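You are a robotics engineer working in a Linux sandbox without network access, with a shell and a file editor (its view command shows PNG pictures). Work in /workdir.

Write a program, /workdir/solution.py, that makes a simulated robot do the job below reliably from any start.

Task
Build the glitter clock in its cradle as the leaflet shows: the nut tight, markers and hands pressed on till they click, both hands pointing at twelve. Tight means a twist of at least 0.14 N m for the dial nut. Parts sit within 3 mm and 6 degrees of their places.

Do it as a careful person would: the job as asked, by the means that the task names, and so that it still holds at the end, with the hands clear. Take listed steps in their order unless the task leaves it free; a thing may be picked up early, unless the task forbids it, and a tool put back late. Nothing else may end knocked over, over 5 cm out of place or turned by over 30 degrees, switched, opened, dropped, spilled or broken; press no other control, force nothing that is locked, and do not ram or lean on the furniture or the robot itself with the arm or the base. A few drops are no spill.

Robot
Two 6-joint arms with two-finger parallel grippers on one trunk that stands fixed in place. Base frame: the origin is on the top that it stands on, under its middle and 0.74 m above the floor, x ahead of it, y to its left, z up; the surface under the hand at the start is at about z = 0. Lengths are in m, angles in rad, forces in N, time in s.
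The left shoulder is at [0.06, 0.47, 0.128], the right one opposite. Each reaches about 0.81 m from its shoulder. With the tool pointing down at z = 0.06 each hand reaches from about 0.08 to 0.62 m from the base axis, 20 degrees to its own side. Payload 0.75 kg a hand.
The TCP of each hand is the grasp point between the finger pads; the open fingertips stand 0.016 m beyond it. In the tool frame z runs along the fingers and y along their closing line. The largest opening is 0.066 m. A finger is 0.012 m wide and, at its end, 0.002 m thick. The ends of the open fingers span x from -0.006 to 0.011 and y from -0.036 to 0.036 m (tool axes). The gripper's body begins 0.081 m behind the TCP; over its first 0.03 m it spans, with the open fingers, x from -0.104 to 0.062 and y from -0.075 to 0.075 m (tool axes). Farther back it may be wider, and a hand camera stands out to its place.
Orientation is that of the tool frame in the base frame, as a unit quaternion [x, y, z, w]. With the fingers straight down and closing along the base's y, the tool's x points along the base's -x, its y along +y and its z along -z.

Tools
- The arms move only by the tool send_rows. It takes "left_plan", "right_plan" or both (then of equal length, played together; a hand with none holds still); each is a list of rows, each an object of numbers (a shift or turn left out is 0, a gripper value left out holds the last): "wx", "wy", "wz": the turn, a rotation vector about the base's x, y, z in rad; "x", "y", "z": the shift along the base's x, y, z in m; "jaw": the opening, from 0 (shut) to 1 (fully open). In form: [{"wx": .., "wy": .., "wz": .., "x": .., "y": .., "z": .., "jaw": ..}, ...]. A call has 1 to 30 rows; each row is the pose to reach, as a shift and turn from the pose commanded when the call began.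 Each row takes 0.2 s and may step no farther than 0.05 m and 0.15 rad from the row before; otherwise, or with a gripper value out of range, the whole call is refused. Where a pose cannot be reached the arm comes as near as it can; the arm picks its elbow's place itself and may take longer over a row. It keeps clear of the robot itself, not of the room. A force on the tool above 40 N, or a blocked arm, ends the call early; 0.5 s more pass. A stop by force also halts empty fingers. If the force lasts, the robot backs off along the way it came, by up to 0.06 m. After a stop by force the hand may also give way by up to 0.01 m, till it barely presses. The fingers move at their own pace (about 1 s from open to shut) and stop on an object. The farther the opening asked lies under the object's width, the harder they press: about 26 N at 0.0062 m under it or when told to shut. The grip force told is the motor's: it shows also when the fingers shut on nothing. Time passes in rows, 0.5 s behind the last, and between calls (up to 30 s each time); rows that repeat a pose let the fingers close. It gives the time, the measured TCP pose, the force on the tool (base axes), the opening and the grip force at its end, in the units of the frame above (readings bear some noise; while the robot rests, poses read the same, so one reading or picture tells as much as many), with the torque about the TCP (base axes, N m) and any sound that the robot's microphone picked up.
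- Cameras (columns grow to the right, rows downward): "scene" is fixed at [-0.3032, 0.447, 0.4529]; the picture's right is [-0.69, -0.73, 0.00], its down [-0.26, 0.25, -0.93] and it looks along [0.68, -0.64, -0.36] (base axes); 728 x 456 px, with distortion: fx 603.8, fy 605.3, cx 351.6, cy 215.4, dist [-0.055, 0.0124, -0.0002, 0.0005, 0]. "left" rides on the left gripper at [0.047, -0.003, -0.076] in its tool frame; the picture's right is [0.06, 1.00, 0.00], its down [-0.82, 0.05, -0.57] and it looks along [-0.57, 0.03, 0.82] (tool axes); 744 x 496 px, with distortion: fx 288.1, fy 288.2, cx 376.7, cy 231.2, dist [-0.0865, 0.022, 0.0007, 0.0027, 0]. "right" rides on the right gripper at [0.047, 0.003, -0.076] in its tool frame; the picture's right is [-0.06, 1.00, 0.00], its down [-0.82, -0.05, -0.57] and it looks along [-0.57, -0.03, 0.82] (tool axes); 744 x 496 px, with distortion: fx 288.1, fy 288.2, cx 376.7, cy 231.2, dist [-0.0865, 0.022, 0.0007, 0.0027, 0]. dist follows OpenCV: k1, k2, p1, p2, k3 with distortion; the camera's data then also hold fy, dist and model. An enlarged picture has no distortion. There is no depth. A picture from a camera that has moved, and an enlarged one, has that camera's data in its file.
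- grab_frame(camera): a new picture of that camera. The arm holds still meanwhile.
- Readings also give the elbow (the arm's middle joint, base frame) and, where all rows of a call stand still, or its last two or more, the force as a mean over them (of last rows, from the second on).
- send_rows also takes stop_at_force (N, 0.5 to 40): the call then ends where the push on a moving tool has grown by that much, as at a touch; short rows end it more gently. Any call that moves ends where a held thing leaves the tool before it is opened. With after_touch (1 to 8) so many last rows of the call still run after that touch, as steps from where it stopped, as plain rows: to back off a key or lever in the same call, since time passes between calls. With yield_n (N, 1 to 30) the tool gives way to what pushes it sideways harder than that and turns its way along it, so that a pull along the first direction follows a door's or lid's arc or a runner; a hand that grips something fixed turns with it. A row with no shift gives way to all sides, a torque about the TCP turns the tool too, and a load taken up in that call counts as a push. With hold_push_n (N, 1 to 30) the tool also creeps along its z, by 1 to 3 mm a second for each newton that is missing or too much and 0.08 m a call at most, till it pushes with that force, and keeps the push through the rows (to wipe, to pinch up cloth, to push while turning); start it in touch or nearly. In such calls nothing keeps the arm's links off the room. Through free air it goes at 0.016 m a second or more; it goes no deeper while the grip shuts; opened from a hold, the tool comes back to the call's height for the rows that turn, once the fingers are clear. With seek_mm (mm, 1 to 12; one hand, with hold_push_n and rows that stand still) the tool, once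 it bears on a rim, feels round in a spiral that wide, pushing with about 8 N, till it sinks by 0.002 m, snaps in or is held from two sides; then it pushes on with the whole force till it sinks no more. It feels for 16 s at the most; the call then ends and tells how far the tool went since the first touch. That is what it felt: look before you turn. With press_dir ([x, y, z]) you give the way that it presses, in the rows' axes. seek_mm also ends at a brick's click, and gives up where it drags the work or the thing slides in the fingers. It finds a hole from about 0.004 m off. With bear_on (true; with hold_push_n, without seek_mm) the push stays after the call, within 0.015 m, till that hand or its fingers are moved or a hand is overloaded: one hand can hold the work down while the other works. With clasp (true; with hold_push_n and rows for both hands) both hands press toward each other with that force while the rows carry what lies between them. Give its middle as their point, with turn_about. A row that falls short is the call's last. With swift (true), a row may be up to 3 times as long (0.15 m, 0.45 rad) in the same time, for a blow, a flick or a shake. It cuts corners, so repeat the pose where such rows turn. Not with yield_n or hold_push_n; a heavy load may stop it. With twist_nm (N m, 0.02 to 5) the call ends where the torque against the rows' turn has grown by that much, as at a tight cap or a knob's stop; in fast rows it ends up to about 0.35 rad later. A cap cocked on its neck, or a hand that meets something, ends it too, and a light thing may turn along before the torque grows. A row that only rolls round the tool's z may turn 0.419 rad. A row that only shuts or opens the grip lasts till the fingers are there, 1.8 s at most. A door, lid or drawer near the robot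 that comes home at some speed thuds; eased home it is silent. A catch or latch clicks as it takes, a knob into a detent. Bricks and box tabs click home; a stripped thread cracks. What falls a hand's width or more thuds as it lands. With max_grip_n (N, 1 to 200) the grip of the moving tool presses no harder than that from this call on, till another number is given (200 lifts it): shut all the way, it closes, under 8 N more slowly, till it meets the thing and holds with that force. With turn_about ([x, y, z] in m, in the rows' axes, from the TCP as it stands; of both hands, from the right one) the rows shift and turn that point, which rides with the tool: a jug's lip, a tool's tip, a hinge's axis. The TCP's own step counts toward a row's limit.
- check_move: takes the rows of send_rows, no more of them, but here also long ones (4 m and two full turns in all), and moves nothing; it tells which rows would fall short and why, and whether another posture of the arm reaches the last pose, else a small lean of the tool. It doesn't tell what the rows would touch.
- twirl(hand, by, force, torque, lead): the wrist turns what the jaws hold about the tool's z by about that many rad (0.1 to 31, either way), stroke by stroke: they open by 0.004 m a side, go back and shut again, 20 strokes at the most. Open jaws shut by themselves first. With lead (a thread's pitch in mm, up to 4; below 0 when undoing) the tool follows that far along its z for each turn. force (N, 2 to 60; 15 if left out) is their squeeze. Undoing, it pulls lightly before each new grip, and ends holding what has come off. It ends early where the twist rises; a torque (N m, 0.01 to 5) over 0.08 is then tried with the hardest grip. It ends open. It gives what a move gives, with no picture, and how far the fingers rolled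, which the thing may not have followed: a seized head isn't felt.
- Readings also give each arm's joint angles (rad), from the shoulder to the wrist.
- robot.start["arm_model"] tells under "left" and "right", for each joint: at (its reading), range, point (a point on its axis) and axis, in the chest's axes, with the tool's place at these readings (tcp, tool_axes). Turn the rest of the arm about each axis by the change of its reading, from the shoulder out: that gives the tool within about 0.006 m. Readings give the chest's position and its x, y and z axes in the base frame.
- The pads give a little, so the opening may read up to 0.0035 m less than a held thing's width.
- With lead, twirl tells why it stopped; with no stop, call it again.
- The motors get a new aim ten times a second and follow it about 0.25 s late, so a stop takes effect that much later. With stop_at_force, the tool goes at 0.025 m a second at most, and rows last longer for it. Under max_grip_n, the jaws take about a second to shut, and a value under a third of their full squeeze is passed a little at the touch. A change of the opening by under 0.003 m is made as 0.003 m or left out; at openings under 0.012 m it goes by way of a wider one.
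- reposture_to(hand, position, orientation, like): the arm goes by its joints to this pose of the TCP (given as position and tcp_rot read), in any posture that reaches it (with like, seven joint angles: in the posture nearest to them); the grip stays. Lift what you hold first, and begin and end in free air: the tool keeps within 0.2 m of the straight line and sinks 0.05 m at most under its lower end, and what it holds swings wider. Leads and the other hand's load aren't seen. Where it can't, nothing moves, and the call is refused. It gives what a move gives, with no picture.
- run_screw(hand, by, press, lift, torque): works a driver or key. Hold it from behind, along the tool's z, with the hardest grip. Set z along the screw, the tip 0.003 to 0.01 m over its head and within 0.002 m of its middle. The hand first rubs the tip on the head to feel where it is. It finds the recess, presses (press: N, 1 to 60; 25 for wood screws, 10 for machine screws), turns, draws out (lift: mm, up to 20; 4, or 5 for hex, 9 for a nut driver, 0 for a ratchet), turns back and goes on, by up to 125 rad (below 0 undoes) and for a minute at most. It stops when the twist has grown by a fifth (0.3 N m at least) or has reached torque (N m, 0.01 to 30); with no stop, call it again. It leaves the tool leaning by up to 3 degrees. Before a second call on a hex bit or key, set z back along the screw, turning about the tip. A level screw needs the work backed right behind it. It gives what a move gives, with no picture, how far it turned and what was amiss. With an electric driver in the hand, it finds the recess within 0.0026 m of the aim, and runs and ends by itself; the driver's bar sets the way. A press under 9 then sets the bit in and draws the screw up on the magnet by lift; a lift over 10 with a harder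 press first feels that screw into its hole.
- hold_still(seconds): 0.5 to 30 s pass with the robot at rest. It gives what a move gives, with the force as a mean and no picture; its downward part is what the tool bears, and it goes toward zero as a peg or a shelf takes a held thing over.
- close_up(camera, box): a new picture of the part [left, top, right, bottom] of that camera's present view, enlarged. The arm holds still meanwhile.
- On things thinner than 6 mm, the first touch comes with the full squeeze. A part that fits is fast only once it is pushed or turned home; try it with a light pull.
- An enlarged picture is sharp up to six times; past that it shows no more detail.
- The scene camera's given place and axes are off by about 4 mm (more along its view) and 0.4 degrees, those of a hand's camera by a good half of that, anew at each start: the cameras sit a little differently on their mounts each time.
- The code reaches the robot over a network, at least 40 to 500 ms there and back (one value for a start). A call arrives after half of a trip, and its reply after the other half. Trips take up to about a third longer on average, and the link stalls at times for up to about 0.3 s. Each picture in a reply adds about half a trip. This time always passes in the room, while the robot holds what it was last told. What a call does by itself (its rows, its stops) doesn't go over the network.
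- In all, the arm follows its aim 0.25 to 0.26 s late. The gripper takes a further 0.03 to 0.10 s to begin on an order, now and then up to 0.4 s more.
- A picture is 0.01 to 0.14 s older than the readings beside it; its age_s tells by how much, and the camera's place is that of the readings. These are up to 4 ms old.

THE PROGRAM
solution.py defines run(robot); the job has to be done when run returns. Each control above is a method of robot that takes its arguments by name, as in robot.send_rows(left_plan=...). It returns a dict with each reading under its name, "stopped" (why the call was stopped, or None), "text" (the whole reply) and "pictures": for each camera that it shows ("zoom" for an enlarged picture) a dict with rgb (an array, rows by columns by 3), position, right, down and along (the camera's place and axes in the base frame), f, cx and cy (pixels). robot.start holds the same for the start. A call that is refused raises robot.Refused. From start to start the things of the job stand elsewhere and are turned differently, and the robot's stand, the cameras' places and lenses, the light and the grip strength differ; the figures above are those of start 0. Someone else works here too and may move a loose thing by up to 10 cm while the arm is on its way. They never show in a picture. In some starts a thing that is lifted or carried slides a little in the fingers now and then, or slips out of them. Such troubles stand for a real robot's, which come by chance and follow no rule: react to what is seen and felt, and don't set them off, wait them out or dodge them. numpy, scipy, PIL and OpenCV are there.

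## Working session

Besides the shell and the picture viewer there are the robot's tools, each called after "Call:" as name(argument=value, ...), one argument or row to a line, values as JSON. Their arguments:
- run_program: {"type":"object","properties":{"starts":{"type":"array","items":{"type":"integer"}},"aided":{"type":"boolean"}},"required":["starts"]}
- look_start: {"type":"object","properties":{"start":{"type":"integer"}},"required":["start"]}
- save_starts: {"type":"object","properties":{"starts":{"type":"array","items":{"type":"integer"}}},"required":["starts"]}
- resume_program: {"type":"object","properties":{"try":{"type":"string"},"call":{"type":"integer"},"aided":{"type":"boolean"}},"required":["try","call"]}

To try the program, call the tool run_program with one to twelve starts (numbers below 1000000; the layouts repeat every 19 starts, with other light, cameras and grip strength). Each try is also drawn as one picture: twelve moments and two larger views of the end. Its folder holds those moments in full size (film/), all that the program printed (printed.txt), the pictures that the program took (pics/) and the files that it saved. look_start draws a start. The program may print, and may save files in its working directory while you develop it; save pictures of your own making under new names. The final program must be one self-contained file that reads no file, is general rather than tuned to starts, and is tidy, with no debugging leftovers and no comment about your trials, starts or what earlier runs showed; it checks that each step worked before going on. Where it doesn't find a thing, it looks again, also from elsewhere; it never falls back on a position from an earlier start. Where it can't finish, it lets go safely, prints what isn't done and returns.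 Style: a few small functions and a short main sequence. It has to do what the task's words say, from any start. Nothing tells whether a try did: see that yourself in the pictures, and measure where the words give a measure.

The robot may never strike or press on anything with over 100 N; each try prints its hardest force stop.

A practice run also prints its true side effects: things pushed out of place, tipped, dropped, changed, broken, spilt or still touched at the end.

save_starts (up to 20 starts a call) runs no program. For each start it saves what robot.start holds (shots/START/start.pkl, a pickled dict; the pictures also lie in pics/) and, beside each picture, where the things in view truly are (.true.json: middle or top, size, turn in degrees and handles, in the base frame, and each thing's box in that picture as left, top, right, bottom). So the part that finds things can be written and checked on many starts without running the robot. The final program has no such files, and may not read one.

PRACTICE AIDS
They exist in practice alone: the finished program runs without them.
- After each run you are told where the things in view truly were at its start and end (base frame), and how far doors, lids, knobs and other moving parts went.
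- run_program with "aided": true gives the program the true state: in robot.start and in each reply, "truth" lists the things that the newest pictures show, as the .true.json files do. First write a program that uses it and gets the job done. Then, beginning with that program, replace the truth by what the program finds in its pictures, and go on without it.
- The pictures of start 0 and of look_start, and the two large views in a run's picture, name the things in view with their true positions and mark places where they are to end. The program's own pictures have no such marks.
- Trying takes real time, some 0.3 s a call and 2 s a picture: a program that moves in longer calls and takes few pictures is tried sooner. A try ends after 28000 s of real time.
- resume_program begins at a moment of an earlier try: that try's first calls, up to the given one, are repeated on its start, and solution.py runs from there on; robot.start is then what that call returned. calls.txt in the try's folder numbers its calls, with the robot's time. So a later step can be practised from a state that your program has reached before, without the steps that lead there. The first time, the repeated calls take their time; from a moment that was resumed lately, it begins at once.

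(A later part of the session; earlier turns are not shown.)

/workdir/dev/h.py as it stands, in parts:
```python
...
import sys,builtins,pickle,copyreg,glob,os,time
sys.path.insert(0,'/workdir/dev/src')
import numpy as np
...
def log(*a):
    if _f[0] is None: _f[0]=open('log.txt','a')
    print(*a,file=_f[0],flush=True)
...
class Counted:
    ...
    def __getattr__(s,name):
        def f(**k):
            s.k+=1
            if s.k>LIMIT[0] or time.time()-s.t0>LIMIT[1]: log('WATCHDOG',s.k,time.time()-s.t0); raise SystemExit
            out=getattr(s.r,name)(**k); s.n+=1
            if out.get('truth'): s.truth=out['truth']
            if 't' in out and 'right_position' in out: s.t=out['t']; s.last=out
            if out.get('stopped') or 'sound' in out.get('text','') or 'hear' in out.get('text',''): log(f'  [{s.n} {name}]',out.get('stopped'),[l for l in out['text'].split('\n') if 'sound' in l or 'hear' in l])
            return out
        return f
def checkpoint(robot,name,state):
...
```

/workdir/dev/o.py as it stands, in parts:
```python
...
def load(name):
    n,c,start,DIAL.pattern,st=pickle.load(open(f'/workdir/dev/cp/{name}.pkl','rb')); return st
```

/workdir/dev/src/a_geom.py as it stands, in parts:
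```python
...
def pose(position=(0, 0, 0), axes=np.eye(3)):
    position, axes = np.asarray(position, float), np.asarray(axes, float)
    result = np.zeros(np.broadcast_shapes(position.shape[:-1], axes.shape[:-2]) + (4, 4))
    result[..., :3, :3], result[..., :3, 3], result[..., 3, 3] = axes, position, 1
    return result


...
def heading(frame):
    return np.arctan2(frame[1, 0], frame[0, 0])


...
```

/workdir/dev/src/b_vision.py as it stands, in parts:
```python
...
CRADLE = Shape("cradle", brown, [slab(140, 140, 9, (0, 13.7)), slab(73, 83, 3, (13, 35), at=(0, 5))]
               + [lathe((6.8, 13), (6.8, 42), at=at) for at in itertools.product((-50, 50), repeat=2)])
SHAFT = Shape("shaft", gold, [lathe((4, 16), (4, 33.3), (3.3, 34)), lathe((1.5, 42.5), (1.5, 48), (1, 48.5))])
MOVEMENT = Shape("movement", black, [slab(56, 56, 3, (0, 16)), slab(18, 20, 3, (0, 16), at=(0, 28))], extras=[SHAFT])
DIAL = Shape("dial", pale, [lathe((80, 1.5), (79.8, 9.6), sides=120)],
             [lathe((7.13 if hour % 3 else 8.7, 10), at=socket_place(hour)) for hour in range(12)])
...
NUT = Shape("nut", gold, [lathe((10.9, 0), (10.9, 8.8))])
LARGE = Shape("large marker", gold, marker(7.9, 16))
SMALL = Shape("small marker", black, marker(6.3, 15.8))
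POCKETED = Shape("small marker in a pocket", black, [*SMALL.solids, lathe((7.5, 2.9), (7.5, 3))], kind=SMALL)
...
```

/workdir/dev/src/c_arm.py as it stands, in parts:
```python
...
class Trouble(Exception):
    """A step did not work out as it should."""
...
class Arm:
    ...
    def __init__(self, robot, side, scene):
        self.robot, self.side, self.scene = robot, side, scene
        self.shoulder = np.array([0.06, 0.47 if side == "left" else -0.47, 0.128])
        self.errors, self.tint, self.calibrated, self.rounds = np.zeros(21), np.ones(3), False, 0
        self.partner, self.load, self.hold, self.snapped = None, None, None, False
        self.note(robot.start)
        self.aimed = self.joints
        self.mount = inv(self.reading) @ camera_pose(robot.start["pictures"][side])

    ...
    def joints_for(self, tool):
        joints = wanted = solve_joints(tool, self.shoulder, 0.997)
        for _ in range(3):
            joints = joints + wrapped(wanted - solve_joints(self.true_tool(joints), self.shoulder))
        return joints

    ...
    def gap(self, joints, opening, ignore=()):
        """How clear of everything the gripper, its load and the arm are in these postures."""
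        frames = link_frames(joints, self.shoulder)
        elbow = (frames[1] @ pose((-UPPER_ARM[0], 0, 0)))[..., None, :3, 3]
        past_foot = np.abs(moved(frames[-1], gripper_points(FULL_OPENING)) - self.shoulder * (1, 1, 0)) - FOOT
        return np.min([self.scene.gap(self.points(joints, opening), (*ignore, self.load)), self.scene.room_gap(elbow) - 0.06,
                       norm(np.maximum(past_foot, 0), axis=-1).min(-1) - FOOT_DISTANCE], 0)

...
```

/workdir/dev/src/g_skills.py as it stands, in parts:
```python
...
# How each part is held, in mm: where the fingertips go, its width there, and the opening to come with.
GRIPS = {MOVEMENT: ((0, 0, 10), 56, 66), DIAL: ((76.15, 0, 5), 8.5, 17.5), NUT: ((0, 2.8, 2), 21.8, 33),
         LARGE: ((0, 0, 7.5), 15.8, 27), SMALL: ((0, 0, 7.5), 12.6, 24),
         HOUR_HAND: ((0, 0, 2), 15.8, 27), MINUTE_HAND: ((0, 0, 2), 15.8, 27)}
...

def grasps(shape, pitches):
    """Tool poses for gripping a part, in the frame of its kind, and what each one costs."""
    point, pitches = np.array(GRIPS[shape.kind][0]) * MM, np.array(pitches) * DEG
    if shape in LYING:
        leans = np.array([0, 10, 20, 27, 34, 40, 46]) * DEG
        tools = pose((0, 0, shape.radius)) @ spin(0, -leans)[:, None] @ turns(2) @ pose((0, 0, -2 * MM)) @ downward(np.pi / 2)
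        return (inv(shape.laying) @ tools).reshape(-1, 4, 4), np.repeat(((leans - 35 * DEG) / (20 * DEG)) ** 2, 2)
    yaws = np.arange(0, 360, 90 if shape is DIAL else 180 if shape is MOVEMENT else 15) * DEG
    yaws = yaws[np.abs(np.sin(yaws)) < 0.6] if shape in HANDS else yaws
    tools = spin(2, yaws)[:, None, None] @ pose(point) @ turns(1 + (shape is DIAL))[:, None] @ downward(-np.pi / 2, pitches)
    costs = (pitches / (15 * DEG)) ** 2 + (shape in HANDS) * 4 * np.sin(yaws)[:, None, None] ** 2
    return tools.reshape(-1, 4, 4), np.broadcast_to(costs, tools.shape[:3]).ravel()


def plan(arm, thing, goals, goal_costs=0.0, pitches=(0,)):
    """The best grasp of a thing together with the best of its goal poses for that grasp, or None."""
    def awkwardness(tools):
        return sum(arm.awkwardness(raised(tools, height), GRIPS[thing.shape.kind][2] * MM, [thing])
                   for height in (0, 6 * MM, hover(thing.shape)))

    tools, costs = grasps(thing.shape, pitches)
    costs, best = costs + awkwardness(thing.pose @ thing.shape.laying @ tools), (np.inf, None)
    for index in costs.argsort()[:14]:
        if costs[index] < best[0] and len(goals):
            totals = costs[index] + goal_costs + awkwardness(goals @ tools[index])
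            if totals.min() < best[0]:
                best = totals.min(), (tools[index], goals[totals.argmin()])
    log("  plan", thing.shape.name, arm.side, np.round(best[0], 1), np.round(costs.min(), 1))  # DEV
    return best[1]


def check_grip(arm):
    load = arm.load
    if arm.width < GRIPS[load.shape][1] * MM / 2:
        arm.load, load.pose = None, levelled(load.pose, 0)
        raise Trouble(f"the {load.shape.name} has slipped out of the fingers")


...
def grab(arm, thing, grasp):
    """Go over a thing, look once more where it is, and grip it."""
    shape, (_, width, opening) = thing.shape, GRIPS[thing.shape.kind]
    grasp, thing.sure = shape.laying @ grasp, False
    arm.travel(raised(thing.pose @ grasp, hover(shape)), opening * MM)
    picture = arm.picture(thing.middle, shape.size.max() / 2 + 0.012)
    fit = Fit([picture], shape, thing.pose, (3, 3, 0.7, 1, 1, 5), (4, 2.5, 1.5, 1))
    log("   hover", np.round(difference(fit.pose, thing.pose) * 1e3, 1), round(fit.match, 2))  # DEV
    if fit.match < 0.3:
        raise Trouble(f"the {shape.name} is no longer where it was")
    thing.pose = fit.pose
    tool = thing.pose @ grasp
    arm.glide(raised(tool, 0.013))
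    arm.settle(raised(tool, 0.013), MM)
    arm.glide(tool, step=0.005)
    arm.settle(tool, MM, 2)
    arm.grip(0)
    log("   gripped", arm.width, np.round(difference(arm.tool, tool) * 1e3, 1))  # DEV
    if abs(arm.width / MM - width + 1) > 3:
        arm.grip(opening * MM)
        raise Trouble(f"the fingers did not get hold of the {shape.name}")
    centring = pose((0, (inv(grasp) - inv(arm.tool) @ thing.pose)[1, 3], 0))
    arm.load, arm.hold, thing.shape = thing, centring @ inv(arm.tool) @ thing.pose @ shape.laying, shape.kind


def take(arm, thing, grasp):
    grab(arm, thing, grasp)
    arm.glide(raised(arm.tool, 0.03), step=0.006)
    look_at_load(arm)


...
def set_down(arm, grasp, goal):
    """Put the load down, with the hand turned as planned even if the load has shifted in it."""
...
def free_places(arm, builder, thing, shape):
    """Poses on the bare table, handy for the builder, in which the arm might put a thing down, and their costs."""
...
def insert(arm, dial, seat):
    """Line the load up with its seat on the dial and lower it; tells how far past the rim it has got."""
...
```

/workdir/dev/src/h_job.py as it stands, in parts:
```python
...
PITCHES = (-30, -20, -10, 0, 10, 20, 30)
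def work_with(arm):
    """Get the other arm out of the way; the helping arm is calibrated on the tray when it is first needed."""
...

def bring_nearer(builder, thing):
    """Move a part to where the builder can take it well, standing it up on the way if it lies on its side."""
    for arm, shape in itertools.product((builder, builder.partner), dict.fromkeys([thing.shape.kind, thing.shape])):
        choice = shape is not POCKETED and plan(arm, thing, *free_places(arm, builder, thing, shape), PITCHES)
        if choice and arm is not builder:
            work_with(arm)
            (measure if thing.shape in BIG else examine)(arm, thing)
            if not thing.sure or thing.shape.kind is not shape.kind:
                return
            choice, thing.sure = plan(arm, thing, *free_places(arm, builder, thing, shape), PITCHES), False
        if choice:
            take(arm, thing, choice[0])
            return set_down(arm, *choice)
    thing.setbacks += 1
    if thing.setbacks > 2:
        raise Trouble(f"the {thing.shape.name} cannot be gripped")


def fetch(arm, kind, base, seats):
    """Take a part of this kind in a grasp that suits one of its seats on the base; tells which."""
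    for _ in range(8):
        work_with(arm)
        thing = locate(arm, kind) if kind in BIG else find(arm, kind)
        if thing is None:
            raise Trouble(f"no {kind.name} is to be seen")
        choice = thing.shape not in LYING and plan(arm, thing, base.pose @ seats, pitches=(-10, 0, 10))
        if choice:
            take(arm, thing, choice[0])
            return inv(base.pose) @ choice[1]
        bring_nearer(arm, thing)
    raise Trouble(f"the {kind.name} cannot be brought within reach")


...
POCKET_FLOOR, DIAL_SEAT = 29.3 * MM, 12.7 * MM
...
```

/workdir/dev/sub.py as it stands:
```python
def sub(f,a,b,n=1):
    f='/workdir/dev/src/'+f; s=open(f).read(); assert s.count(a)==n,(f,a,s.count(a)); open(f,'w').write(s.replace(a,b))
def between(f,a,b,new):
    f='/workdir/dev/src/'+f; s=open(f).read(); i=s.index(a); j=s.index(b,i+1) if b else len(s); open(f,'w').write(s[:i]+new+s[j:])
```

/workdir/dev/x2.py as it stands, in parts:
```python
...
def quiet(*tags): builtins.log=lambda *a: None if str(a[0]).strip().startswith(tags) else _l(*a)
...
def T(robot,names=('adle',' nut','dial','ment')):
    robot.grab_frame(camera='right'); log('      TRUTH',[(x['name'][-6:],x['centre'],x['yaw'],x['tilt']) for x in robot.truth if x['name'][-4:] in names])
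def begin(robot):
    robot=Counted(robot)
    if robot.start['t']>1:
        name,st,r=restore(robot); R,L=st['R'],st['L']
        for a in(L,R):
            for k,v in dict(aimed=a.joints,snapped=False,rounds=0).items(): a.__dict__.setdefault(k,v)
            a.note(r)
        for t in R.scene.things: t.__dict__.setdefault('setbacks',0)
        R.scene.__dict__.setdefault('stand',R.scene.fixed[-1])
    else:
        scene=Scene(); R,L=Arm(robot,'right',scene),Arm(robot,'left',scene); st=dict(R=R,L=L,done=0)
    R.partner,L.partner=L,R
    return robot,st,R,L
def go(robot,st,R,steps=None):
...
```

```bash
cd /workdir/dev; cat > /tmp/e1.py <<'EOF'
import sys; sys.path.insert(0,'/workdir/dev')
from sub import *
sub('g_skills.py','''def grasps(shape, pitches):
    """Tool poses for gripping a part, in the frame of its kind, and what each one costs."""
    point, pitches = np.array(GRIPS[shape.kind][0]) * MM, np.array(pitches) * DEG
''','''def grasps(shape, pitches):
    """Tool poses for gripping a part, in the frame of its kind, and what each one costs."""
    point, pitches = np.array(GRIPS[shape.kind][0]) * MM, np.array(pitches) * DEG
''')
sub('g_skills.py','''GRIPS = {MOVEMENT: ((0, 0, 10), 56, 66), DIAL: ((76.15, 0, 5), 8.5, 17.5), NUT: ((0, 2.8, 2), 21.8, 33),
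         LARGE: ((0, 0, 7.5), 15.8, 27), SMALL: ((0, 0, 7.5), 12.6, 24),''','''GRIPS = {MOVEMENT: ((0, 0, 10), 56, 66), SHAFT: ((0, 0, 24), 8, 66), DIAL: ((76.15, 0, 5), 8.5, 17.5),
         NUT: ((0, 2.8, 2), 21.8, 33), LARGE: ((0, 0, 7.5), 15.8, 27), SMALL: ((0, 0, 7.5), 12.6, 24),''')
sub('g_skills.py','''def plan(arm, thing, goals, goal_costs=0.0, pitches=(0,)):''','''def plan(arm, thing, goals, goal_costs=0.0, pitches=(0,), handle=None):''')
sub('g_skills.py','''    tools, costs = grasps(thing.shape, pitches)''','''    tools, costs = grasps(handle or thing.shape, pitches)''')
sub('g_skills.py','''    if arm.width < GRIPS[load.shape][1] * MM / 2:''','''    if arm.width < arm.held_width / 2:''')
sub('g_skills.py','''    shape, (_, width, opening) = thing.shape, GRIPS[thing.shape.kind]
''','''    shape = thing.shape
    _, width, opening = GRIPS[SHAFT if shape is MOVEMENT and grasp[2, 3] > shape.height else shape.kind]
''')
sub('g_skills.py','''    arm.load, arm.hold, thing.shape = thing, centring @ inv(arm.tool) @ thing.pose @ shape.laying, shape.kind
''','''    arm.hold, arm.held_width = centring @ inv(arm.tool) @ thing.pose @ shape.laying, arm.width
    arm.load, thing.shape = thing, shape.kind
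''')
sub('c_arm.py','self.partner, self.load, self.hold, self.snapped = None, None, None, False','self.partner, self.load, self.hold, self.held_width, self.snapped = None, None, None, 0.0, False')
between('h_job.py','def bring_nearer','def fetch','''def bring_nearer(builder, thing):
    """Move a part to where the builder can take it well, standing it up on the way if it lies on its side."""
    def planned():
        return plan(arm, thing, *free_places(arm, builder, thing, shape), PITCHES, SHAFT if shape is MOVEMENT else None)

    for arm, shape in itertools.product((builder, builder.partner), dict.fromkeys([thing.shape.kind, thing.shape])):
        choice = shape is not POCKETED and planned()
        if choice and arm is not builder:
            work_with(arm)
            (measure if thing.shape in BIG else examine)(arm, thing)
            if not thing.sure or thing.shape.kind is not shape.kind:
                return
            choice, thing.sure = planned(), False
        if choice:
            take(arm, thing, choice[0])
            return set_down(arm, *choice)
    thing.setbacks += 1
    if thing.setbacks > 2:
        raise Trouble(f"the {thing.shape.name} cannot be gripped")


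''')
s=open('h.py').read()
s=s.replace("            return out\n","            if 'out of reach' in out.get('text',''): log(f'  [{s.n} {name}] REACH',[l[-130:] for l in out['text'].split('\\n') if 'out of reach' in l])\n            return out\n")
open('h.py','w').write(s)
s=open('x2.py').read(); s=s.replace("rounds=0)","rounds=0,held_width=0)"); open('x2.py','w').write(s)
EOF
python3 /tmp/e1.py
cat > /tmp/p1.py <<'EOF'
import sys; sys.path.insert(0,'/workdir/dev')
from o import *
np.set_printoptions(precision=3,suppress=True,linewidth=200,formatter=None)
for s in (2,3,5,6):
    st=load(f'044_start{s}_s00'); R,L=st['R'],st['L']; sc=R.scene; m=sc.the(MOVEMENT); c=sc.the(CRADLE)
    print(s,m.place,round(heading(m.pose)/DEG),'dist',norm((m.place-R.shoulder)[:2]))
    ch=plan(R,m,*free_places(R,R,m,MOVEMENT),PITCHES,SHAFT); T=m.pose@ch[0]; print(T[:3,2],T[:3,0],R.gap(R.joints_for(T),.066,[m]),R.joints_for(T),ch[1][:3,3])
    m.pose=ch[1]; ch=plan(R,m,c.pose@pose([(0,0,POCKET_FLOOR)]),pitches=(-10,0,10))
EOF
python3 /tmp/p1.py
```

```text
2 [ 0.11  -0.329  0.   ] 114 dist 0.14940264531495454
  plan movement right 2.0 0.7
[-0.063 -0.162 -0.985] [-0.358 -0.917  0.174] 0.013709749989732331 [ 1.221 -0.321  1.024  0.085  1.037  0.032] [ 0.18  -0.161  0.   ]
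  plan movement right 1.0 0.0
3 [ 0.054 -0.316  0.   ] -67 dist 0.15364395063333527
  plan movement right 1.8 0.7
[ 0.024 -0.172 -0.985] [ 0.137 -0.975  0.174] 0.0195048955681128 [ 1.633 -0.3    1.015 -0.036  1.012 -0.036] [ 0.14  -0.075  0.   ]
  plan movement right 2.6 0.0
5 [ 0.227 -0.43   0.   ] -25 dist 0.17156486730546475
  plan movement right 1.6 0.3
[ 0.  0. -1.] [-0.815 -0.579 -0.   ] 0.008991517347095412 [ 0.244 -0.388  1.065 -0.019  0.912 -0.436] [ 0.36  -0.325  0.   ]
  plan movement right 1.0 0.0
6 [ 0.166 -0.348  0.   ] -84 dist 0.1615926402053181
  plan movement right 2.0 0.6
[-0.109 -0.135 -0.985] [-0.619 -0.766  0.174] 0.015734490350111208 [ 0.857 -0.277  0.991  0.014  1.029  0.023] [ 0.1  -0.08  0.  ]
  plan movement right 4.9 1.6
```

```bash
cd /workdir/dev; cat > build.py <<'EOF'
"""join src/*.py into one file, without the DEV lines"""
import glob,re,sys
HEAD='''"""Builds the glitter clock in its cradle.

The right arm builds, and the left one fetches what lies beyond its reach. Each arm first learns, from pictures of
one thing, what its readings miss. Every part is found by fitting its shape to the hand camera's pictures, and is
lined up with its seat by looking at both.
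"""
'''
parts=[]
for f in sorted(glob.glob('/workdir/dev/src/*.py')):
    parts.append('\n'.join(l for l in open(f).read().split('\n') if '# DEV' not in l).strip('\n'))
s=HEAD+'\n\n\n'.join(parts)+'\n'
assert 'log(' not in s.replace('np.log(','')
open(sys.argv[1] if len(sys.argv)>1 else '/workdir/dev/built.py','w').write(s)
print(len(s.split('\n')),'lines; longest',max(map(len,s.split('\n'))))
EOF
python3 build.py; python3 -c "
import sys; sys.path.insert(0,'/workdir/dev'); import built; print(len(built.STEPS))"; python3 -m pyflakes built.py 2>&1 | head; cat s.sh
cat > /workdir/solution.py <<'EOF'
import sys; sys.path.insert(0,'/workdir/dev')
from x2 import *
cv2.setNumThreads(1); LIMIT[:]=700,1500; quiet('settle')
def run(robot):
    robot,st,R,L=begin(robot); go(robot,st,R,range(4))
EOF
```

```text
1671 lines; longest 133
21
python3.13: No module named pyflakes
#!/bin/bash
# brief log summary of runs
for d in /workdir/runs/$1*; do echo "== $d"; grep -v "^  pic " $d/log.txt | grep -E "${2:-TROUBLE|FAILED|FINISHED|Error|MOVED|\[[0-9]+ [a-z_]+\] [^N]|thud|examined unknown|pointing|is_at}" | cut -c1-200; grep STEP $d/log.txt | tail -1; done
```

Call:
run_program(
  starts=[2,3,5,6,11,12,13,14],
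  aided=true,
)

```text
start 2: the program ran to its end; ended at 369 s after 182 calls; force stops 0; side effects: none; picture: runs/048_start2/film.png
truly, at the start (base frame, m): clock cradle middle [0.303, -0.224, 0.021], turned 167.0 degrees; clock movement middle [0.104, -0.326, 0.024], turned 115.0 degrees; glitter clock dial middle [0.257, -0.463, 0.05], turned -79.0 degrees; dial nut middle [0.39, -0.088, 0.005], turned -15.0 degrees; small hour marker middle [0.061, -0.077, 0.007], turned -115.0 degrees; small hour marker middle [0.258, -0.016, 0.012], turned -90.0 degrees; large hour marker middle [0.258, 0.029, 0.012], turned -90.0 degrees; small hour marker middle [0.303, -0.016, 0.012], turned -90.0 degrees; small hour marker middle [0.117, -0.125, 0.007], turned -106.0 degrees; large hour marker middle [0.258, -0.106, 0.012], turned -90.0 degrees; small hour marker middle [0.138, -0.215, 0.007], turned 48.0 degrees; small hour marker middle [0.258, -0.061, 0.012], turned -90.0 degrees; large hour marker middle [0.384, -0.049, 0.008], turned 153.0 degrees; small hour marker middle [0.345, 0.011, 0.007], turned -67.0 degrees; small hour marker middle [0.303, -0.106, 0.012], turned -90.0 degrees; large hour marker middle [0.213, -0.016, 0.012], turned -90.0 degrees
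truly, at the end (base frame, m): clock cradle middle [0.305, -0.223, 0.021], turned 168.0 degrees; clock movement middle [0.304, -0.228, 0.053], turned 168.0 degrees; glitter clock dial middle [0.305, -0.223, 0.047], turned 168.0 degrees; dial nut middle [0.305, -0.223, 0.061], turned 32.0 degrees; small hour marker middle [0.061, -0.077, 0.007], turned -115.0 degrees; small hour marker middle [0.258, -0.016, 0.012], turned -90.0 degrees; large hour marker middle [0.258, 0.029, 0.012], turned -90.0 degrees; small hour marker middle [0.303, -0.016, 0.012], turned -90.0 degrees; small hour marker middle [0.117, -0.125, 0.007], turned -106.0 degrees; large hour marker middle [0.258, -0.106, 0.012], turned -90.0 degrees; small hour marker middle [0.138, -0.215, 0.007], turned 48.0 degrees; small hour marker middle [0.258, -0.061, 0.012], turned -90.0 degrees; large hour marker middle [0.384, -0.049, 0.008], turned 153.0 degrees; small hour marker middle [0.345, 0.011, 0.007], turned -67.0 degrees; small hour marker middle [0.303, -0.106, 0.012], turned -90.0 degrees; large hour marker middle [0.213, -0.016, 0.012], turned -90.0 degrees

start 3: the program ran to its end; ended at 385 s after 200 calls; force stops 0; side effects: none; picture: runs/048_start3/film.png
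truly, at the start (base frame, m): clock cradle middle [0.318, -0.244, 0.021], turned -90.0 degrees; clock movement middle [0.063, -0.315, 0.024], turned -67.0 degrees; glitter clock dial middle [0.263, -0.446, 0.05], turned -98.0 degrees; dial nut middle [0.447, -0.2, 0.005], turned -179.0 degrees; small hour marker middle [0.181, 0.022, 0.007], turned 83.0 degrees; small hour marker middle [0.257, -0.01, 0.012], turned -91.0 degrees; large hour marker middle [0.258, 0.035, 0.012], turned -91.0 degrees; small hour marker middle [0.341, -0.019, 0.007], turned 115.0 degrees; small hour marker middle [0.212, -0.054, 0.012], turned -91.0 degrees; large hour marker middle [0.168, -0.192, 0.008], turned 9.0 degrees; small hour marker middle [0.153, -0.231, 0.007], turned 65.0 degrees; small hour marker middle [0.257, -0.055, 0.012], turned -91.0 degrees; large hour marker middle [0.302, -0.055, 0.012], turned -91.0 degrees; small hour marker middle [0.303, 0.035, 0.012], turned -91.0 degrees; small hour marker middle [0.343, -0.148, 0.007], turned -113.0 degrees; large hour marker middle [0.212, -0.009, 0.012], turned -91.0 degrees
truly, at the end (base frame, m): clock cradle middle [0.316, -0.243, 0.021], turned -90.0 degrees; clock movement middle [0.321, -0.244, 0.053], turned -89.0 degrees; glitter clock dial middle [0.317, -0.243, 0.047], turned -89.0 degrees; dial nut middle [0.316, -0.244, 0.061], turned 85.0 degrees; small hour marker middle [0.181, 0.022, 0.007], turned 83.0 degrees; small hour marker middle [0.257, -0.01, 0.012], turned -91.0 degrees; large hour marker middle [0.258, 0.035, 0.012], turned -91.0 degrees; small hour marker middle [0.341, -0.019, 0.007], turned 115.0 degrees; small hour marker middle [0.212, -0.054, 0.012], turned -91.0 degrees; large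 hour marker middle [0.168, -0.192, 0.008], turned 9.0 degrees; small hour marker middle [0.153, -0.231, 0.007], turned 65.0 degrees; small hour marker middle [0.257, -0.055, 0.012], turned -91.0 degrees; large hour marker middle [0.302, -0.055, 0.012], turned -91.0 degrees; small hour marker middle [0.303, 0.035, 0.012], turned -91.0 degrees; small hour marker middle [0.343, -0.148, 0.007], turned -113.0 degrees; large hour marker middle [0.212, -0.009, 0.012], turned -91.0 degrees

start 5: the program ran to its end; ended at 417 s after 179 calls; force stops 0; side effects: none; picture: runs/048_start5/film.png
truly, at the start (base frame, m): clock cradle middle [0.368, -0.194, 0.021], turned -90.0 degrees; clock movement middle [0.225, -0.426, 0.024], turned -25.0 degrees; glitter clock dial middle [0.4, -0.463, 0.05], turned -69.0 degrees; dial nut middle [0.497, -0.039, 0.005], turned -17.0 degrees; small hour marker middle [0.256, 0.082, 0.012], turned -88.0 degrees; small hour marker middle [0.303, 0.039, 0.012], turned -88.0 degrees; large hour marker middle [0.301, 0.084, 0.012], turned -88.0 degrees; small hour marker middle [0.348, 0.04, 0.012], turned -88.0 degrees; small hour marker middle [0.26, -0.008, 0.012], turned -88.0 degrees; large hour marker middle [0.306, -0.051, 0.012], turned -88.0 degrees; small hour marker middle [0.252, -0.105, 0.007], turned -43.0 degrees; small hour marker middle [0.305, -0.006, 0.012], turned -88.0 degrees; large hour marker middle [0.457, -0.081, 0.008], turned -56.0 degrees; small hour marker middle [0.346, 0.085, 0.012], turned -88.0 degrees; small hour marker middle [0.351, -0.049, 0.012], turned -88.0 degrees; large hour marker middle [0.258, 0.037, 0.012], turned -88.0 degrees
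truly, at the end (base frame, m): clock cradle middle [0.367, -0.193, 0.021], turned -90.0 degrees; clock movement middle [0.372, -0.194, 0.053], turned -90.0 degrees; glitter clock dial middle [0.367, -0.194, 0.047], turned -90.0 degrees; dial nut middle [0.367, -0.194, 0.061], turned 25.0 degrees; small hour marker middle [0.256, 0.082, 0.012], turned -88.0 degrees; small hour marker middle [0.303, 0.039, 0.012], turned -88.0 degrees; large hour marker middle [0.301, 0.084, 0.012], turned -88.0 degrees; small hour marker middle [0.348, 0.04, 0.012], turned -88.0 degrees; small hour marker middle [0.26, -0.008, 0.012], turned -88.0 degrees; large hour marker middle [0.306, -0.051, 0.012], turned -88.0 degrees; small hour marker middle [0.252, -0.105, 0.007], turned -43.0 degrees; small hour marker middle [0.305, -0.006, 0.012], turned -88.0 degrees; large hour marker middle [0.457, -0.081, 0.008], turned -56.0 degrees; small hour marker middle [0.346, 0.085, 0.012], turned -88.0 degrees; small hour marker middle [0.351, -0.049, 0.012], turned -88.0 degrees; large hour marker middle [0.258, 0.037, 0.012], turned -88.0 degrees

start 6: the program ran to its end; ended at 405 s after 187 calls; force stops 0; side effects: none; picture: runs/048_start6/film.png
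truly, at the start (base frame, m): clock cradle middle [0.268, -0.194, 0.021], turned -90.0 degrees; clock movement middle [0.171, -0.347, 0.024], turned -84.0 degrees; glitter clock dial middle [0.332, -0.414, 0.05], turned -89.0 degrees; dial nut middle [0.376, -0.106, 0.005], turned 87.0 degrees; small hour marker middle [0.168, 0.054, 0.012], turned -85.0 degrees; small hour marker middle [0.217, 0.013, 0.012], turned -85.0 degrees; large hour marker middle [0.213, 0.058, 0.012], turned -85.0 degrees; small hour marker middle [0.262, 0.017, 0.012], turned -85.0 degrees; small hour marker middle [0.176, -0.036, 0.012], turned -85.0 degrees; large hour marker middle [0.225, -0.076, 0.012], turned -85.0 degrees; small hour marker middle [0.132, -0.153, 0.007], turned 132.0 degrees; small hour marker middle [0.221, -0.032, 0.012], turned -85.0 degrees; large hour marker middle [0.266, -0.027, 0.012], turned -85.0 degrees; small hour marker middle [0.258, 0.062, 0.012], turned -85.0 degrees; small hour marker middle [0.145, -0.203, 0.007], turned 43.0 degrees; large hour marker middle [0.172, 0.009, 0.012], turned -85.0 degrees
truly, at the end (base frame, m): clock cradle middle [0.266, -0.192, 0.021], turned -90.0 degrees; clock movement middle [0.271, -0.192, 0.053], turned -90.0 degrees; glitter clock dial middle [0.266, -0.192, 0.047], turned -90.0 degrees; dial nut middle [0.266, -0.192, 0.061], turned -7.0 degrees; small hour marker middle [0.168, 0.054, 0.012], turned -85.0 degrees; small hour marker middle [0.217, 0.013, 0.012], turned -85.0 degrees; large hour marker middle [0.213, 0.058, 0.012], turned -85.0 degrees; small hour marker middle [0.262, 0.017, 0.012], turned -85.0 degrees; small hour marker middle [0.176, -0.036, 0.012], turned -85.0 degrees; large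 hour marker middle [0.225, -0.076, 0.012], turned -85.0 degrees; small hour marker middle [0.132, -0.153, 0.007], turned 132.0 degrees; small hour marker middle [0.221, -0.032, 0.012], turned -85.0 degrees; large hour marker middle [0.266, -0.027, 0.012], turned -85.0 degrees; small hour marker middle [0.258, 0.062, 0.012], turned -85.0 degrees; small hour marker middle [0.145, -0.203, 0.007], turned 43.0 degrees; large hour marker middle [0.172, 0.009, 0.012], turned -85.0 degrees

start 11: the program ran to its end; ended at 361 s after 159 calls; force stops 0; side effects: none; picture: runs/048_start11/film.png
truly, at the start (base frame, m): clock cradle middle [0.368, -0.194, 0.021], turned -90.0 degrees; clock movement middle [0.207, -0.298, 0.024], turned 171.0 degrees; glitter clock dial middle [0.389, -0.426, 0.05], turned -95.0 degrees; dial nut middle [0.419, -0.083, 0.005], turned -99.0 degrees; small hour marker middle [0.131, 0.056, 0.007], turned -178.0 degrees; small hour marker middle [0.308, 0.034, 0.012], turned -90.0 degrees; large hour marker middle [0.308, 0.079, 0.012], turned -90.0 degrees; small hour marker middle [0.353, 0.034, 0.012], turned -90.0 degrees; small hour marker middle [0.151, -0.015, 0.007], turned 36.0 degrees; large hour marker middle [0.308, -0.056, 0.012], turned -90.0 degrees; small hour marker middle [0.127, -0.145, 0.007], turned -74.0 degrees; small hour marker middle [0.293, -0.035, 0.015], turned 40.0 degrees; large hour marker middle [0.399, 0.011, 0.008], turned -82.0 degrees; small hour marker middle [0.353, 0.079, 0.012], turned -90.0 degrees; small hour marker middle [0.353, -0.056, 0.012], turned -90.0 degrees; large hour marker middle [0.101, -0.042, 0.008], turned 153.0 degrees
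truly, at the end (base frame, m): clock cradle middle [0.368, -0.194, 0.021], turned -90.0 degrees; clock movement middle [0.372, -0.193, 0.053], turned -90.0 degrees; glitter clock dial middle [0.367, -0.193, 0.047], turned -90.0 degrees; dial nut middle [0.367, -0.193, 0.061], turned -32.0 degrees; small hour marker middle [0.131, 0.056, 0.007], turned -178.0 degrees; small hour marker middle [0.308, 0.034, 0.012], turned -90.0 degrees; large hour marker middle [0.308, 0.079, 0.012], turned -90.0 degrees; small hour marker middle [0.353, 0.034, 0.012], turned -90.0 degrees; small hour marker middle [0.151, -0.015, 0.007], turned 36.0 degrees; large hour marker middle [0.308, -0.056, 0.012], turned -90.0 degrees; small hour marker middle [0.127, -0.145, 0.007], turned -74.0 degrees; small hour marker middle [0.293, -0.035, 0.015], turned 40.0 degrees; large hour marker middle [0.399, 0.011, 0.008], turned -82.0 degrees; small hour marker middle [0.353, 0.079, 0.012], turned -90.0 degrees; small hour marker middle [0.353, -0.056, 0.012], turned -90.0 degrees; large hour marker middle [0.101, -0.042, 0.008], turned 153.0 degrees

start 12: the program ran to its end; ended at 384 s after 182 calls; force stops 0; side effects: none; picture: runs/048_start12/film.png
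truly, at the start (base frame, m): clock cradle middle [0.396, -0.348, 0.021], turned -127.0 degrees; clock movement middle [0.22, -0.295, 0.024], turned 81.0 degrees; glitter clock dial middle [0.297, -0.554, 0.05], turned -103.0 degrees; dial nut middle [0.467, -0.178, 0.005], turned 59.0 degrees; small hour marker middle [0.081, -0.098, 0.007], turned 46.0 degrees; small hour marker middle [0.308, -0.066, 0.012], turned -90.0 degrees; large hour marker middle [0.308, -0.021, 0.012], turned -90.0 degrees; small hour marker middle [0.353, -0.066, 0.012], turned -90.0 degrees; small hour marker middle [0.194, -0.181, 0.007], turned -83.0 degrees; large hour marker middle [0.308, -0.156, 0.012], turned -90.0 degrees; small hour marker middle [0.118, -0.218, 0.007], turned 91.0 degrees; small hour marker middle [0.308, -0.111, 0.012], turned -90.0 degrees; large hour marker middle [0.353, -0.111, 0.012], turned -90.0 degrees; small hour marker middle [0.353, -0.021, 0.012], turned -90.0 degrees; small hour marker middle [0.414, -0.213, 0.007], turned -129.0 degrees; large hour marker middle [0.263, -0.066, 0.012], turned -90.0 degrees
truly, at the end (base frame, m): clock cradle middle [0.396, -0.346, 0.021], turned -127.0 degrees; clock movement middle [0.4, -0.349, 0.053], turned -127.0 degrees; glitter clock dial middle [0.396, -0.346, 0.047], turned -127.0 degrees; dial nut middle [0.396, -0.346, 0.061], turned 64.0 degrees; small hour marker middle [0.081, -0.098, 0.007], turned 46.0 degrees; small hour marker middle [0.308, -0.066, 0.012], turned -90.0 degrees; large hour marker middle [0.308, -0.021, 0.012], turned -90.0 degrees; small hour marker middle [0.353, -0.066, 0.012], turned -90.0 degrees; small hour marker middle [0.194, -0.181, 0.007], turned -83.0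 degrees; large hour marker middle [0.308, -0.156, 0.012], turned -90.0 degrees; small hour marker middle [0.118, -0.218, 0.007], turned 91.0 degrees; small hour marker middle [0.308, -0.111, 0.012], turned -90.0 degrees; large hour marker middle [0.353, -0.111, 0.012], turned -90.0 degrees; small hour marker middle [0.353, -0.021, 0.012], turned -90.0 degrees; small hour marker middle [0.414, -0.213, 0.007], turned -129.0 degrees; large hour marker middle [0.263, -0.066, 0.012], turned -90.0 degrees

start 13: the program ran to its end; ended at 284 s after 154 calls; force stops 0; side effects: none; picture: runs/048_start13/film.png
truly, at the start (base frame, m): clock cradle middle [0.268, -0.194, 0.021], turned -90.0 degrees; clock movement middle [0.115, -0.241, 0.024], turned 35.0 degrees; glitter clock dial middle [0.247, -0.398, 0.05], turned -92.0 degrees; dial nut middle [0.371, -0.069, 0.005], turned -77.0 degrees; small hour marker middle [0.128, 0.049, 0.012], turned -90.0 degrees; small hour marker middle [0.172, 0.004, 0.012], turned -90.0 degrees; large hour marker middle [0.173, 0.049, 0.012], turned -90.0 degrees; small hour marker middle [0.217, 0.003, 0.012], turned -90.0 degrees; small hour marker middle [0.127, -0.041, 0.012], turned -90.0 degrees; large hour marker middle [0.172, -0.086, 0.012], turned -90.0 degrees; small hour marker middle [0.127, -0.086, 0.012], turned -90.0 degrees; small hour marker middle [0.172, -0.041, 0.012], turned -90.0 degrees; large hour marker middle [0.217, -0.042, 0.012], turned -90.0 degrees; small hour marker middle [0.315, 0.067, 0.007], turned -75.0 degrees; small hour marker middle [0.316, -0.068, 0.007], turned -91.0 degrees; large hour marker middle [0.127, 0.004, 0.012], turned -90.0 degrees
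truly, at the end (base frame, m): clock cradle middle [0.267, -0.193, 0.021], turned -90.0 degrees; clock movement middle [0.272, -0.193, 0.053], turned -90.0 degrees; glitter clock dial middle [0.266, -0.193, 0.047], turned -90.0 degrees; dial nut middle [0.267, -0.193, 0.061], turned -60.0 degrees; small hour marker middle [0.128, 0.049, 0.012], turned -90.0 degrees; small hour marker middle [0.172, 0.004, 0.012], turned -90.0 degrees; large hour marker middle [0.173, 0.049, 0.012], turned -90.0 degrees; small hour marker middle [0.217, 0.003, 0.012], turned -90.0 degrees; small hour marker middle [0.127, -0.041, 0.012], turned -90.0 degrees; large hour marker middle [0.172, -0.086, 0.012], turned -90.0 degrees; small hour marker middle [0.127, -0.086, 0.012], turned -90.0 degrees; small hour marker middle [0.172, -0.041, 0.012], turned -90.0 degrees; large hour marker middle [0.217, -0.042, 0.012], turned -90.0 degrees; small hour marker middle [0.315, 0.067, 0.007], turned -75.0 degrees; small hour marker middle [0.316, -0.068, 0.007], turned -91.0 degrees; large hour marker middle [0.127, 0.004, 0.012], turned -90.0 degrees

start 14: the program ran to its end; ended at 321 s after 164 calls; force stops 0; side effects: none; picture: runs/048_start14/film.png
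truly, at the start (base frame, m): clock cradle middle [0.405, -0.228, 0.021], turned 170.0 degrees; clock movement middle [0.155, -0.202, 0.024], turned 121.0 degrees; glitter clock dial middle [0.39, -0.436, 0.05], turned -84.0 degrees; dial nut middle [0.44, -0.068, 0.005], turned 3.0 degrees; small hour marker middle [0.084, 0.03, 0.007], turned -158.0 degrees; small hour marker middle [0.308, 0.034, 0.012], turned -90.0 degrees; large hour marker middle [0.308, 0.079, 0.012], turned -90.0 degrees; small hour marker middle [0.353, 0.034, 0.012], turned -90.0 degrees; small hour marker middle [0.203, -0.049, 0.007], turned 22.0 degrees; large hour marker middle [0.28, -0.145, 0.008], turned 138.0 degrees; small hour marker middle [0.281, -0.225, 0.007], turned -55.0 degrees; small hour marker middle [0.308, -0.011, 0.012], turned -90.0 degrees; large hour marker middle [0.45, -0.12, 0.008], turned 88.0 degrees; small hour marker middle [0.436, 0.071, 0.007], turned -154.0 degrees; small hour marker middle [0.353, -0.056, 0.012], turned -90.0 degrees; large hour marker middle [0.263, 0.034, 0.012], turned -90.0 degrees
truly, at the end (base frame, m): clock cradle middle [0.406, -0.227, 0.021], turned 170.0 degrees; clock movement middle [0.405, -0.232, 0.053], turned 170.0 degrees; glitter clock dial middle [0.406, -0.228, 0.047], turned 171.0 degrees; dial nut middle [0.406, -0.227, 0.061], turned -2.0 degrees; small hour marker middle [0.084, 0.03, 0.007], turned -158.0 degrees; small hour marker middle [0.308, 0.034, 0.012], turned -90.0 degrees; large hour marker middle [0.308, 0.079, 0.012], turned -90.0 degrees; small hour marker middle [0.353, 0.034, 0.012], turned -90.0 degrees; small hour marker middle [0.203, -0.049, 0.007], turned 22.0 degrees; large hour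 marker middle [0.28, -0.145, 0.008], turned 138.0 degrees; small hour marker middle [0.281, -0.225, 0.007], turned -55.0 degrees; small hour marker middle [0.308, -0.011, 0.012], turned -90.0 degrees; large hour marker middle [0.45, -0.12, 0.008], turned 88.0 degrees; small hour marker middle [0.436, 0.071, 0.007], turned -154.0 degrees; small hour marker middle [0.353, -0.056, 0.012], turned -90.0 degrees; large hour marker middle [0.263, 0.034, 0.012], turned -90.0 degrees
```

```bash
cd /workdir/dev; ./s.sh 048 "TROUBLE|FAILED|Error|MOVED|REACH|\[[0-9]+ [a-z_]+\] [^N]|thud"
cat > /workdir/solution.py <<'EOF'
import sys; sys.path.insert(0,'/workdir/dev')
from x2 import *
cv2.setNumThreads(1); LIMIT[:]=2600,4000; quiet('settle')
def run(robot):
    robot,st,R,L=begin(robot); go(robot,st,R)
EOF
```

```text
== /workdir/runs/048_start11
STEP putting on the nut 0 t 285.3 call 125
== /workdir/runs/048_start12
STEP putting on the nut 0 t 284.6 call 132
== /workdir/runs/048_start13
STEP putting on the nut 0 t 222.0 call 119
== /workdir/runs/048_start14
STEP putting on the nut 0 t 247.8 call 124
== /workdir/runs/048_start2
STEP putting on the nut 0 t 301.7 call 146
== /workdir/runs/048_start3
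STEP putting on the nut 0 t 297.4 call 151
== /workdir/runs/048_start5
STEP putting on the nut 0 t 330.1 call 139
== /workdir/runs/048_start6
STEP putting on the nut 0 t 317.4 call 143
```

Call:
run_program(
  starts=[15,16,17,18],
  aided=true,
)

```text
start 15: the program ran to its end; ended at 1977 s after 1121 calls; force stops 0; side effects: none; picture: runs/049_start15/film.png
truly, at the start (base frame, m): clock cradle middle [0.364, -0.244, 0.021], turned -17.0 degrees; clock movement middle [0.216, -0.194, 0.024], turned -63.0 degrees; glitter clock dial middle [0.329, -0.451, 0.05], turned -108.0 degrees; dial nut middle [0.488, -0.137, 0.005], turned 138.0 degrees; small hour marker middle [0.095, 0.109, 0.007], turned -140.0 degrees; small hour marker middle [0.327, 0.024, 0.015], turned -89.0 degrees; large hour marker middle [0.308, 0.079, 0.012], turned -90.0 degrees; small hour marker middle [0.391, 0.043, 0.007], turned 84.0 degrees; small hour marker middle [0.112, -0.122, 0.007], turned 57.0 degrees; large hour marker middle [0.308, -0.056, 0.012], turned -90.0 degrees; small hour marker middle [0.209, -0.052, 0.007], turned -55.0 degrees; small hour marker middle [0.308, -0.011, 0.012], turned -90.0 degrees; large hour marker middle [0.428, -0.094, 0.008], turned -180.0 degrees; small hour marker middle [0.353, 0.079, 0.012], turned -90.0 degrees; small hour marker middle [0.363, -0.086, 0.007], turned 43.0 degrees; large hour marker middle [0.11, -0.005, 0.008], turned 117.0 degrees
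truly, at the end (base frame, m): clock cradle middle [0.359, -0.248, 0.021], turned -22.0 degrees; clock movement middle [0.361, -0.244, 0.053], turned -22.0 degrees; glitter clock dial middle [0.359, -0.248, 0.047], turned -23.0 degrees; dial nut middle [0.359, -0.248, 0.056], turned -63.0 degrees; small hour marker middle [0.306, -0.288, 0.055], turned -110.0 degrees; small hour marker middle [0.399, -0.301, 0.055], turned 161.0 degrees; large hour marker middle [0.298, -0.223, 0.055], turned -4.0 degrees; small hour marker middle [0.319, -0.196, 0.055], turned 175.0 degrees; small hour marker middle [0.411, -0.208, 0.055], turned 159.0 degrees; large hour marker middle [0.42, -0.273, 0.055], turned 143.0 degrees; small hour marker middle [0.424, -0.24, 0.055], turned -157.0 degrees; small hour marker middle [0.367, -0.313, 0.055], turned 155.0 degrees; large hour marker middle [0.333, -0.309, 0.055], turned -147.0 degrees; small hour marker middle [0.293, -0.256, 0.055], turned 39.0 degrees; small hour marker middle [0.351, -0.183, 0.055], turned 82.0 degrees; large hour marker middle [0.384, -0.187, 0.055], turned 50.0 degrees
Trouble with the marker at 11: no small marker is to be seen
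Trouble with the marker at 11: no small marker is to be seen
Trouble with the marker at 11: no small marker is to be seen
Trouble with the marker at 11: no small marker is to be seen

start 16: the program ran to its end; ended at 2004 s after 1104 calls; force stops 0; side effects: none; picture: runs/049_start16/film.png
truly, at the start (base frame, m): clock cradle middle [0.325, -0.262, 0.021], turned -55.0 degrees; clock movement middle [0.175, -0.306, 0.024], turned -94.0 degrees; glitter clock dial middle [0.266, -0.469, 0.05], turned -107.0 degrees; dial nut middle [0.365, -0.014, 0.005], turned -66.0 degrees; small hour marker middle [0.213, 0.079, 0.012], turned -90.0 degrees; small hour marker middle [0.283, 0.04, 0.015], turned 113.0 degrees; large hour marker middle [0.258, 0.079, 0.012], turned -90.0 degrees; small hour marker middle [0.448, 0.062, 0.007], turned -133.0 degrees; small hour marker middle [0.319, -0.122, 0.007], turned -125.0 degrees; large hour marker middle [0.14, -0.217, 0.008], turned -11.0 degrees; small hour marker middle [0.166, -0.182, 0.007], turned 165.0 degrees; small hour marker middle [0.258, -0.011, 0.012], turned -90.0 degrees; large hour marker middle [0.303, -0.011, 0.012], turned -90.0 degrees; small hour marker middle [0.303, 0.079, 0.012], turned -90.0 degrees; small hour marker middle [0.303, -0.056, 0.012], turned -90.0 degrees; large hour marker middle [0.116, 0.047, 0.008], turned 117.0 degrees
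truly, at the end (base frame, m): clock cradle middle [0.322, -0.26, 0.021], turned -56.0 degrees; clock movement middle [0.326, -0.257, 0.053], turned -56.0 degrees; glitter clock dial middle [0.322, -0.26, 0.047], turned -57.0 degrees; dial nut middle [0.322, -0.26, 0.056], turned -132.0 degrees; small hour marker middle [0.256, -0.263, 0.055], turned -65.0 degrees; small hour marker middle [0.263, -0.23, 0.055], turned 36.0 degrees; large hour marker middle [0.286, -0.205, 0.055], turned -67.0 degrees; small hour marker middle [0.352, -0.201, 0.055], turned -163.0 degrees; small hour marker middle [0.325, -0.326, 0.055], turned -13.0 degrees; large hour marker middle [0.378, -0.224, 0.055], turned -46.0 degrees; small hour marker middle [0.388, -0.257, 0.055], turned -163.0 degrees; small hour marker middle [0.292, -0.319, 0.055], turned -82.0 degrees; large hour marker middle [0.358, -0.315, 0.055], turned -174.0 degrees; small hour marker middle [0.319, -0.194, 0.055], turned 129.0 degrees; small hour marker middle [0.381, -0.29, 0.055], turned 167.0 degrees; large hour marker middle [0.267, -0.296, 0.055], turned 104.0 degrees
Trouble with the minute hand: the minute hand has not clicked
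Trouble with the minute hand: no minute hand is to be seen
Trouble with the minute hand: no minute hand is to be seen
Trouble with the minute hand: no minute hand is to be seen
Trouble with the minute hand: no minute hand is to be seen
Trouble with the minute hand: no minute hand is to be seen

start 17: the program ran to its end; ended at 1931 s after 1074 calls; force stops 0; side effects: none; picture: runs/049_start17/film.png
truly, at the start (base frame, m): clock cradle middle [0.363, -0.255, 0.021], turned 81.0 degrees; clock movement middle [0.197, -0.252, 0.024], turned 146.0 degrees; glitter clock dial middle [0.386, -0.477, 0.05], turned -117.0 degrees; dial nut middle [0.475, -0.161, 0.005], turned -117.0 degrees; small hour marker middle [0.173, -0.012, 0.007], turned -72.0 degrees; small hour marker middle [0.308, 0.034, 0.012], turned -90.0 degrees; large hour marker middle [0.308, 0.079, 0.012], turned -90.0 degrees; small hour marker middle [0.353, 0.034, 0.012], turned -90.0 degrees; small hour marker middle [0.186, -0.068, 0.007], turned 7.0 degrees; large hour marker middle [0.229, -0.151, 0.008], turned -138.0 degrees; small hour marker middle [0.15, -0.091, 0.007], turned -77.0 degrees; small hour marker middle [0.308, -0.011, 0.012], turned -90.0 degrees; large hour marker middle [0.465, -0.113, 0.008], turned -33.0 degrees; small hour marker middle [0.485, 0.053, 0.007], turned -37.0 degrees; small hour marker middle [0.364, -0.148, 0.007], turned -111.0 degrees; large hour marker middle [0.263, 0.034, 0.012], turned -90.0 degrees
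truly, at the end (base frame, m): clock cradle middle [0.362, -0.257, 0.021], turned 78.0 degrees; clock movement middle [0.357, -0.256, 0.053], turned 79.0 degrees; glitter clock dial middle [0.362, -0.257, 0.047], turned 79.0 degrees; dial nut middle [0.362, -0.257, 0.056], turned 149.0 degrees; small hour marker middle [0.425, -0.236, 0.055], turned 110.0 degrees; small hour marker middle [0.406, -0.208, 0.055], turned -126.0 degrees; large hour marker middle [0.349, -0.322, 0.055], turned 174.0 degrees; small hour marker middle [0.319, -0.307, 0.055], turned -88.0 degrees; small hour marker middle [0.341, -0.195, 0.055], turned -93.0 degrees; large hour marker middle [0.298, -0.244, 0.055], turned -55.0 degrees; small hour marker middle [0.313, -0.214, 0.055], turned -31.0 degrees; small hour marker middle [0.383, -0.32, 0.055], turned 105.0 degrees; large hour marker middle [0.375, -0.193, 0.055], turned -35.0 degrees; small hour marker middle [0.485, 0.053, 0.007], turned -37.0 degrees; small hour marker middle [0.412, -0.301, 0.055], turned 63.0 degrees; large hour marker middle [0.427, -0.271, 0.055], turned 102.0 degrees
Trouble with the marker at 9: the fingers did not get hold of the large marker
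Trouble with the marker at 11: the lying small marker cannot be gripped
Trouble with the marker at 11: the lying small marker cannot be gripped
Trouble with the marker at 11: the lying small marker cannot be gripped
Trouble with the marker at 11: the lying small marker cannot be gripped
Trouble with the marker at 11: the lying small marker cannot be gripped
Trouble with the marker at 11: the lying small marker cannot be gripped

start 18: the program ran to its end; ended at 2193 s after 1064 calls; force stops 0; side effects: none; picture: runs/049_start18/film.png
truly, at the start (base frame, m): clock cradle middle [0.39, -0.257, 0.021], turned -74.0 degrees; clock movement middle [0.156, -0.353, 0.024], turned 97.0 degrees; glitter clock dial middle [0.43, -0.447, 0.05], turned -81.0 degrees; dial nut middle [0.467, -0.129, 0.005], turned -136.0 degrees; small hour marker middle [0.104, -0.009, 0.007], turned 64.0 degrees; small hour marker middle [0.308, 0.033, 0.012], turned -90.0 degrees; large hour marker middle [0.308, 0.078, 0.012], turned -90.0 degrees; small hour marker middle [0.353, 0.033, 0.012], turned -90.0 degrees; small hour marker middle [0.194, 0.032, 0.007], turned -152.0 degrees; large hour marker middle [0.308, -0.057, 0.012], turned -90.0 degrees; small hour marker middle [0.295, -0.133, 0.007], turned -96.0 degrees; small hour marker middle [0.308, -0.012, 0.012], turned -90.0 degrees; large hour marker middle [0.353, -0.012, 0.012], turned -90.0 degrees; small hour marker middle [0.416, 0.054, 0.007], turned -25.0 degrees; small hour marker middle [0.441, -0.063, 0.007], turned 144.0 degrees; large hour marker middle [0.151, -0.064, 0.008], turned 35.0 degrees
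truly, at the end (base frame, m): clock cradle middle [0.388, -0.257, 0.021], turned -77.0 degrees; clock movement middle [0.393, -0.256, 0.053], turned -77.0 degrees; glitter clock dial middle [0.388, -0.257, 0.047], turned -78.0 degrees; dial nut middle [0.388, -0.257, 0.056], turned 130.0 degrees; small hour marker middle [0.433, -0.306, 0.055], turned 161.0 degrees; small hour marker middle [0.325, -0.237, 0.055], turned 119.0 degrees; large hour marker middle [0.374, -0.193, 0.055], turned -131.0 degrees; small hour marker middle [0.344, -0.209, 0.055], turned 160.0 degrees; small hour marker middle [0.34, -0.302, 0.055], turned -52.0 degrees; large hour marker middle [0.402, -0.322, 0.055], turned 163.0 degrees; small hour marker middle [0.451, -0.277, 0.055], turned 47.0 degrees; small hour marker middle [0.368, -0.32, 0.055], turned 163.0 degrees; large hour marker middle [0.324, -0.271, 0.055], turned 120.0 degrees; small hour marker middle [0.437, -0.213, 0.055], turned 8.0 degrees; small hour marker middle [0.408, -0.194, 0.055], turned 51.0 degrees; large hour marker middle [0.453, -0.243, 0.055], turned 85.0 degrees
Trouble with the marker at 12: the large marker is no longer where it was
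Trouble with the hour hand: the hour hand cannot be gripped
Trouble with the hour hand: the hour hand cannot be gripped
Trouble with the hour hand: the hour hand cannot be gripped
Trouble with the hour hand: the hour hand cannot be gripped
Trouble with the hour hand: the hour hand cannot be gripped
Trouble with the hour hand: the hour hand cannot be gripped
```

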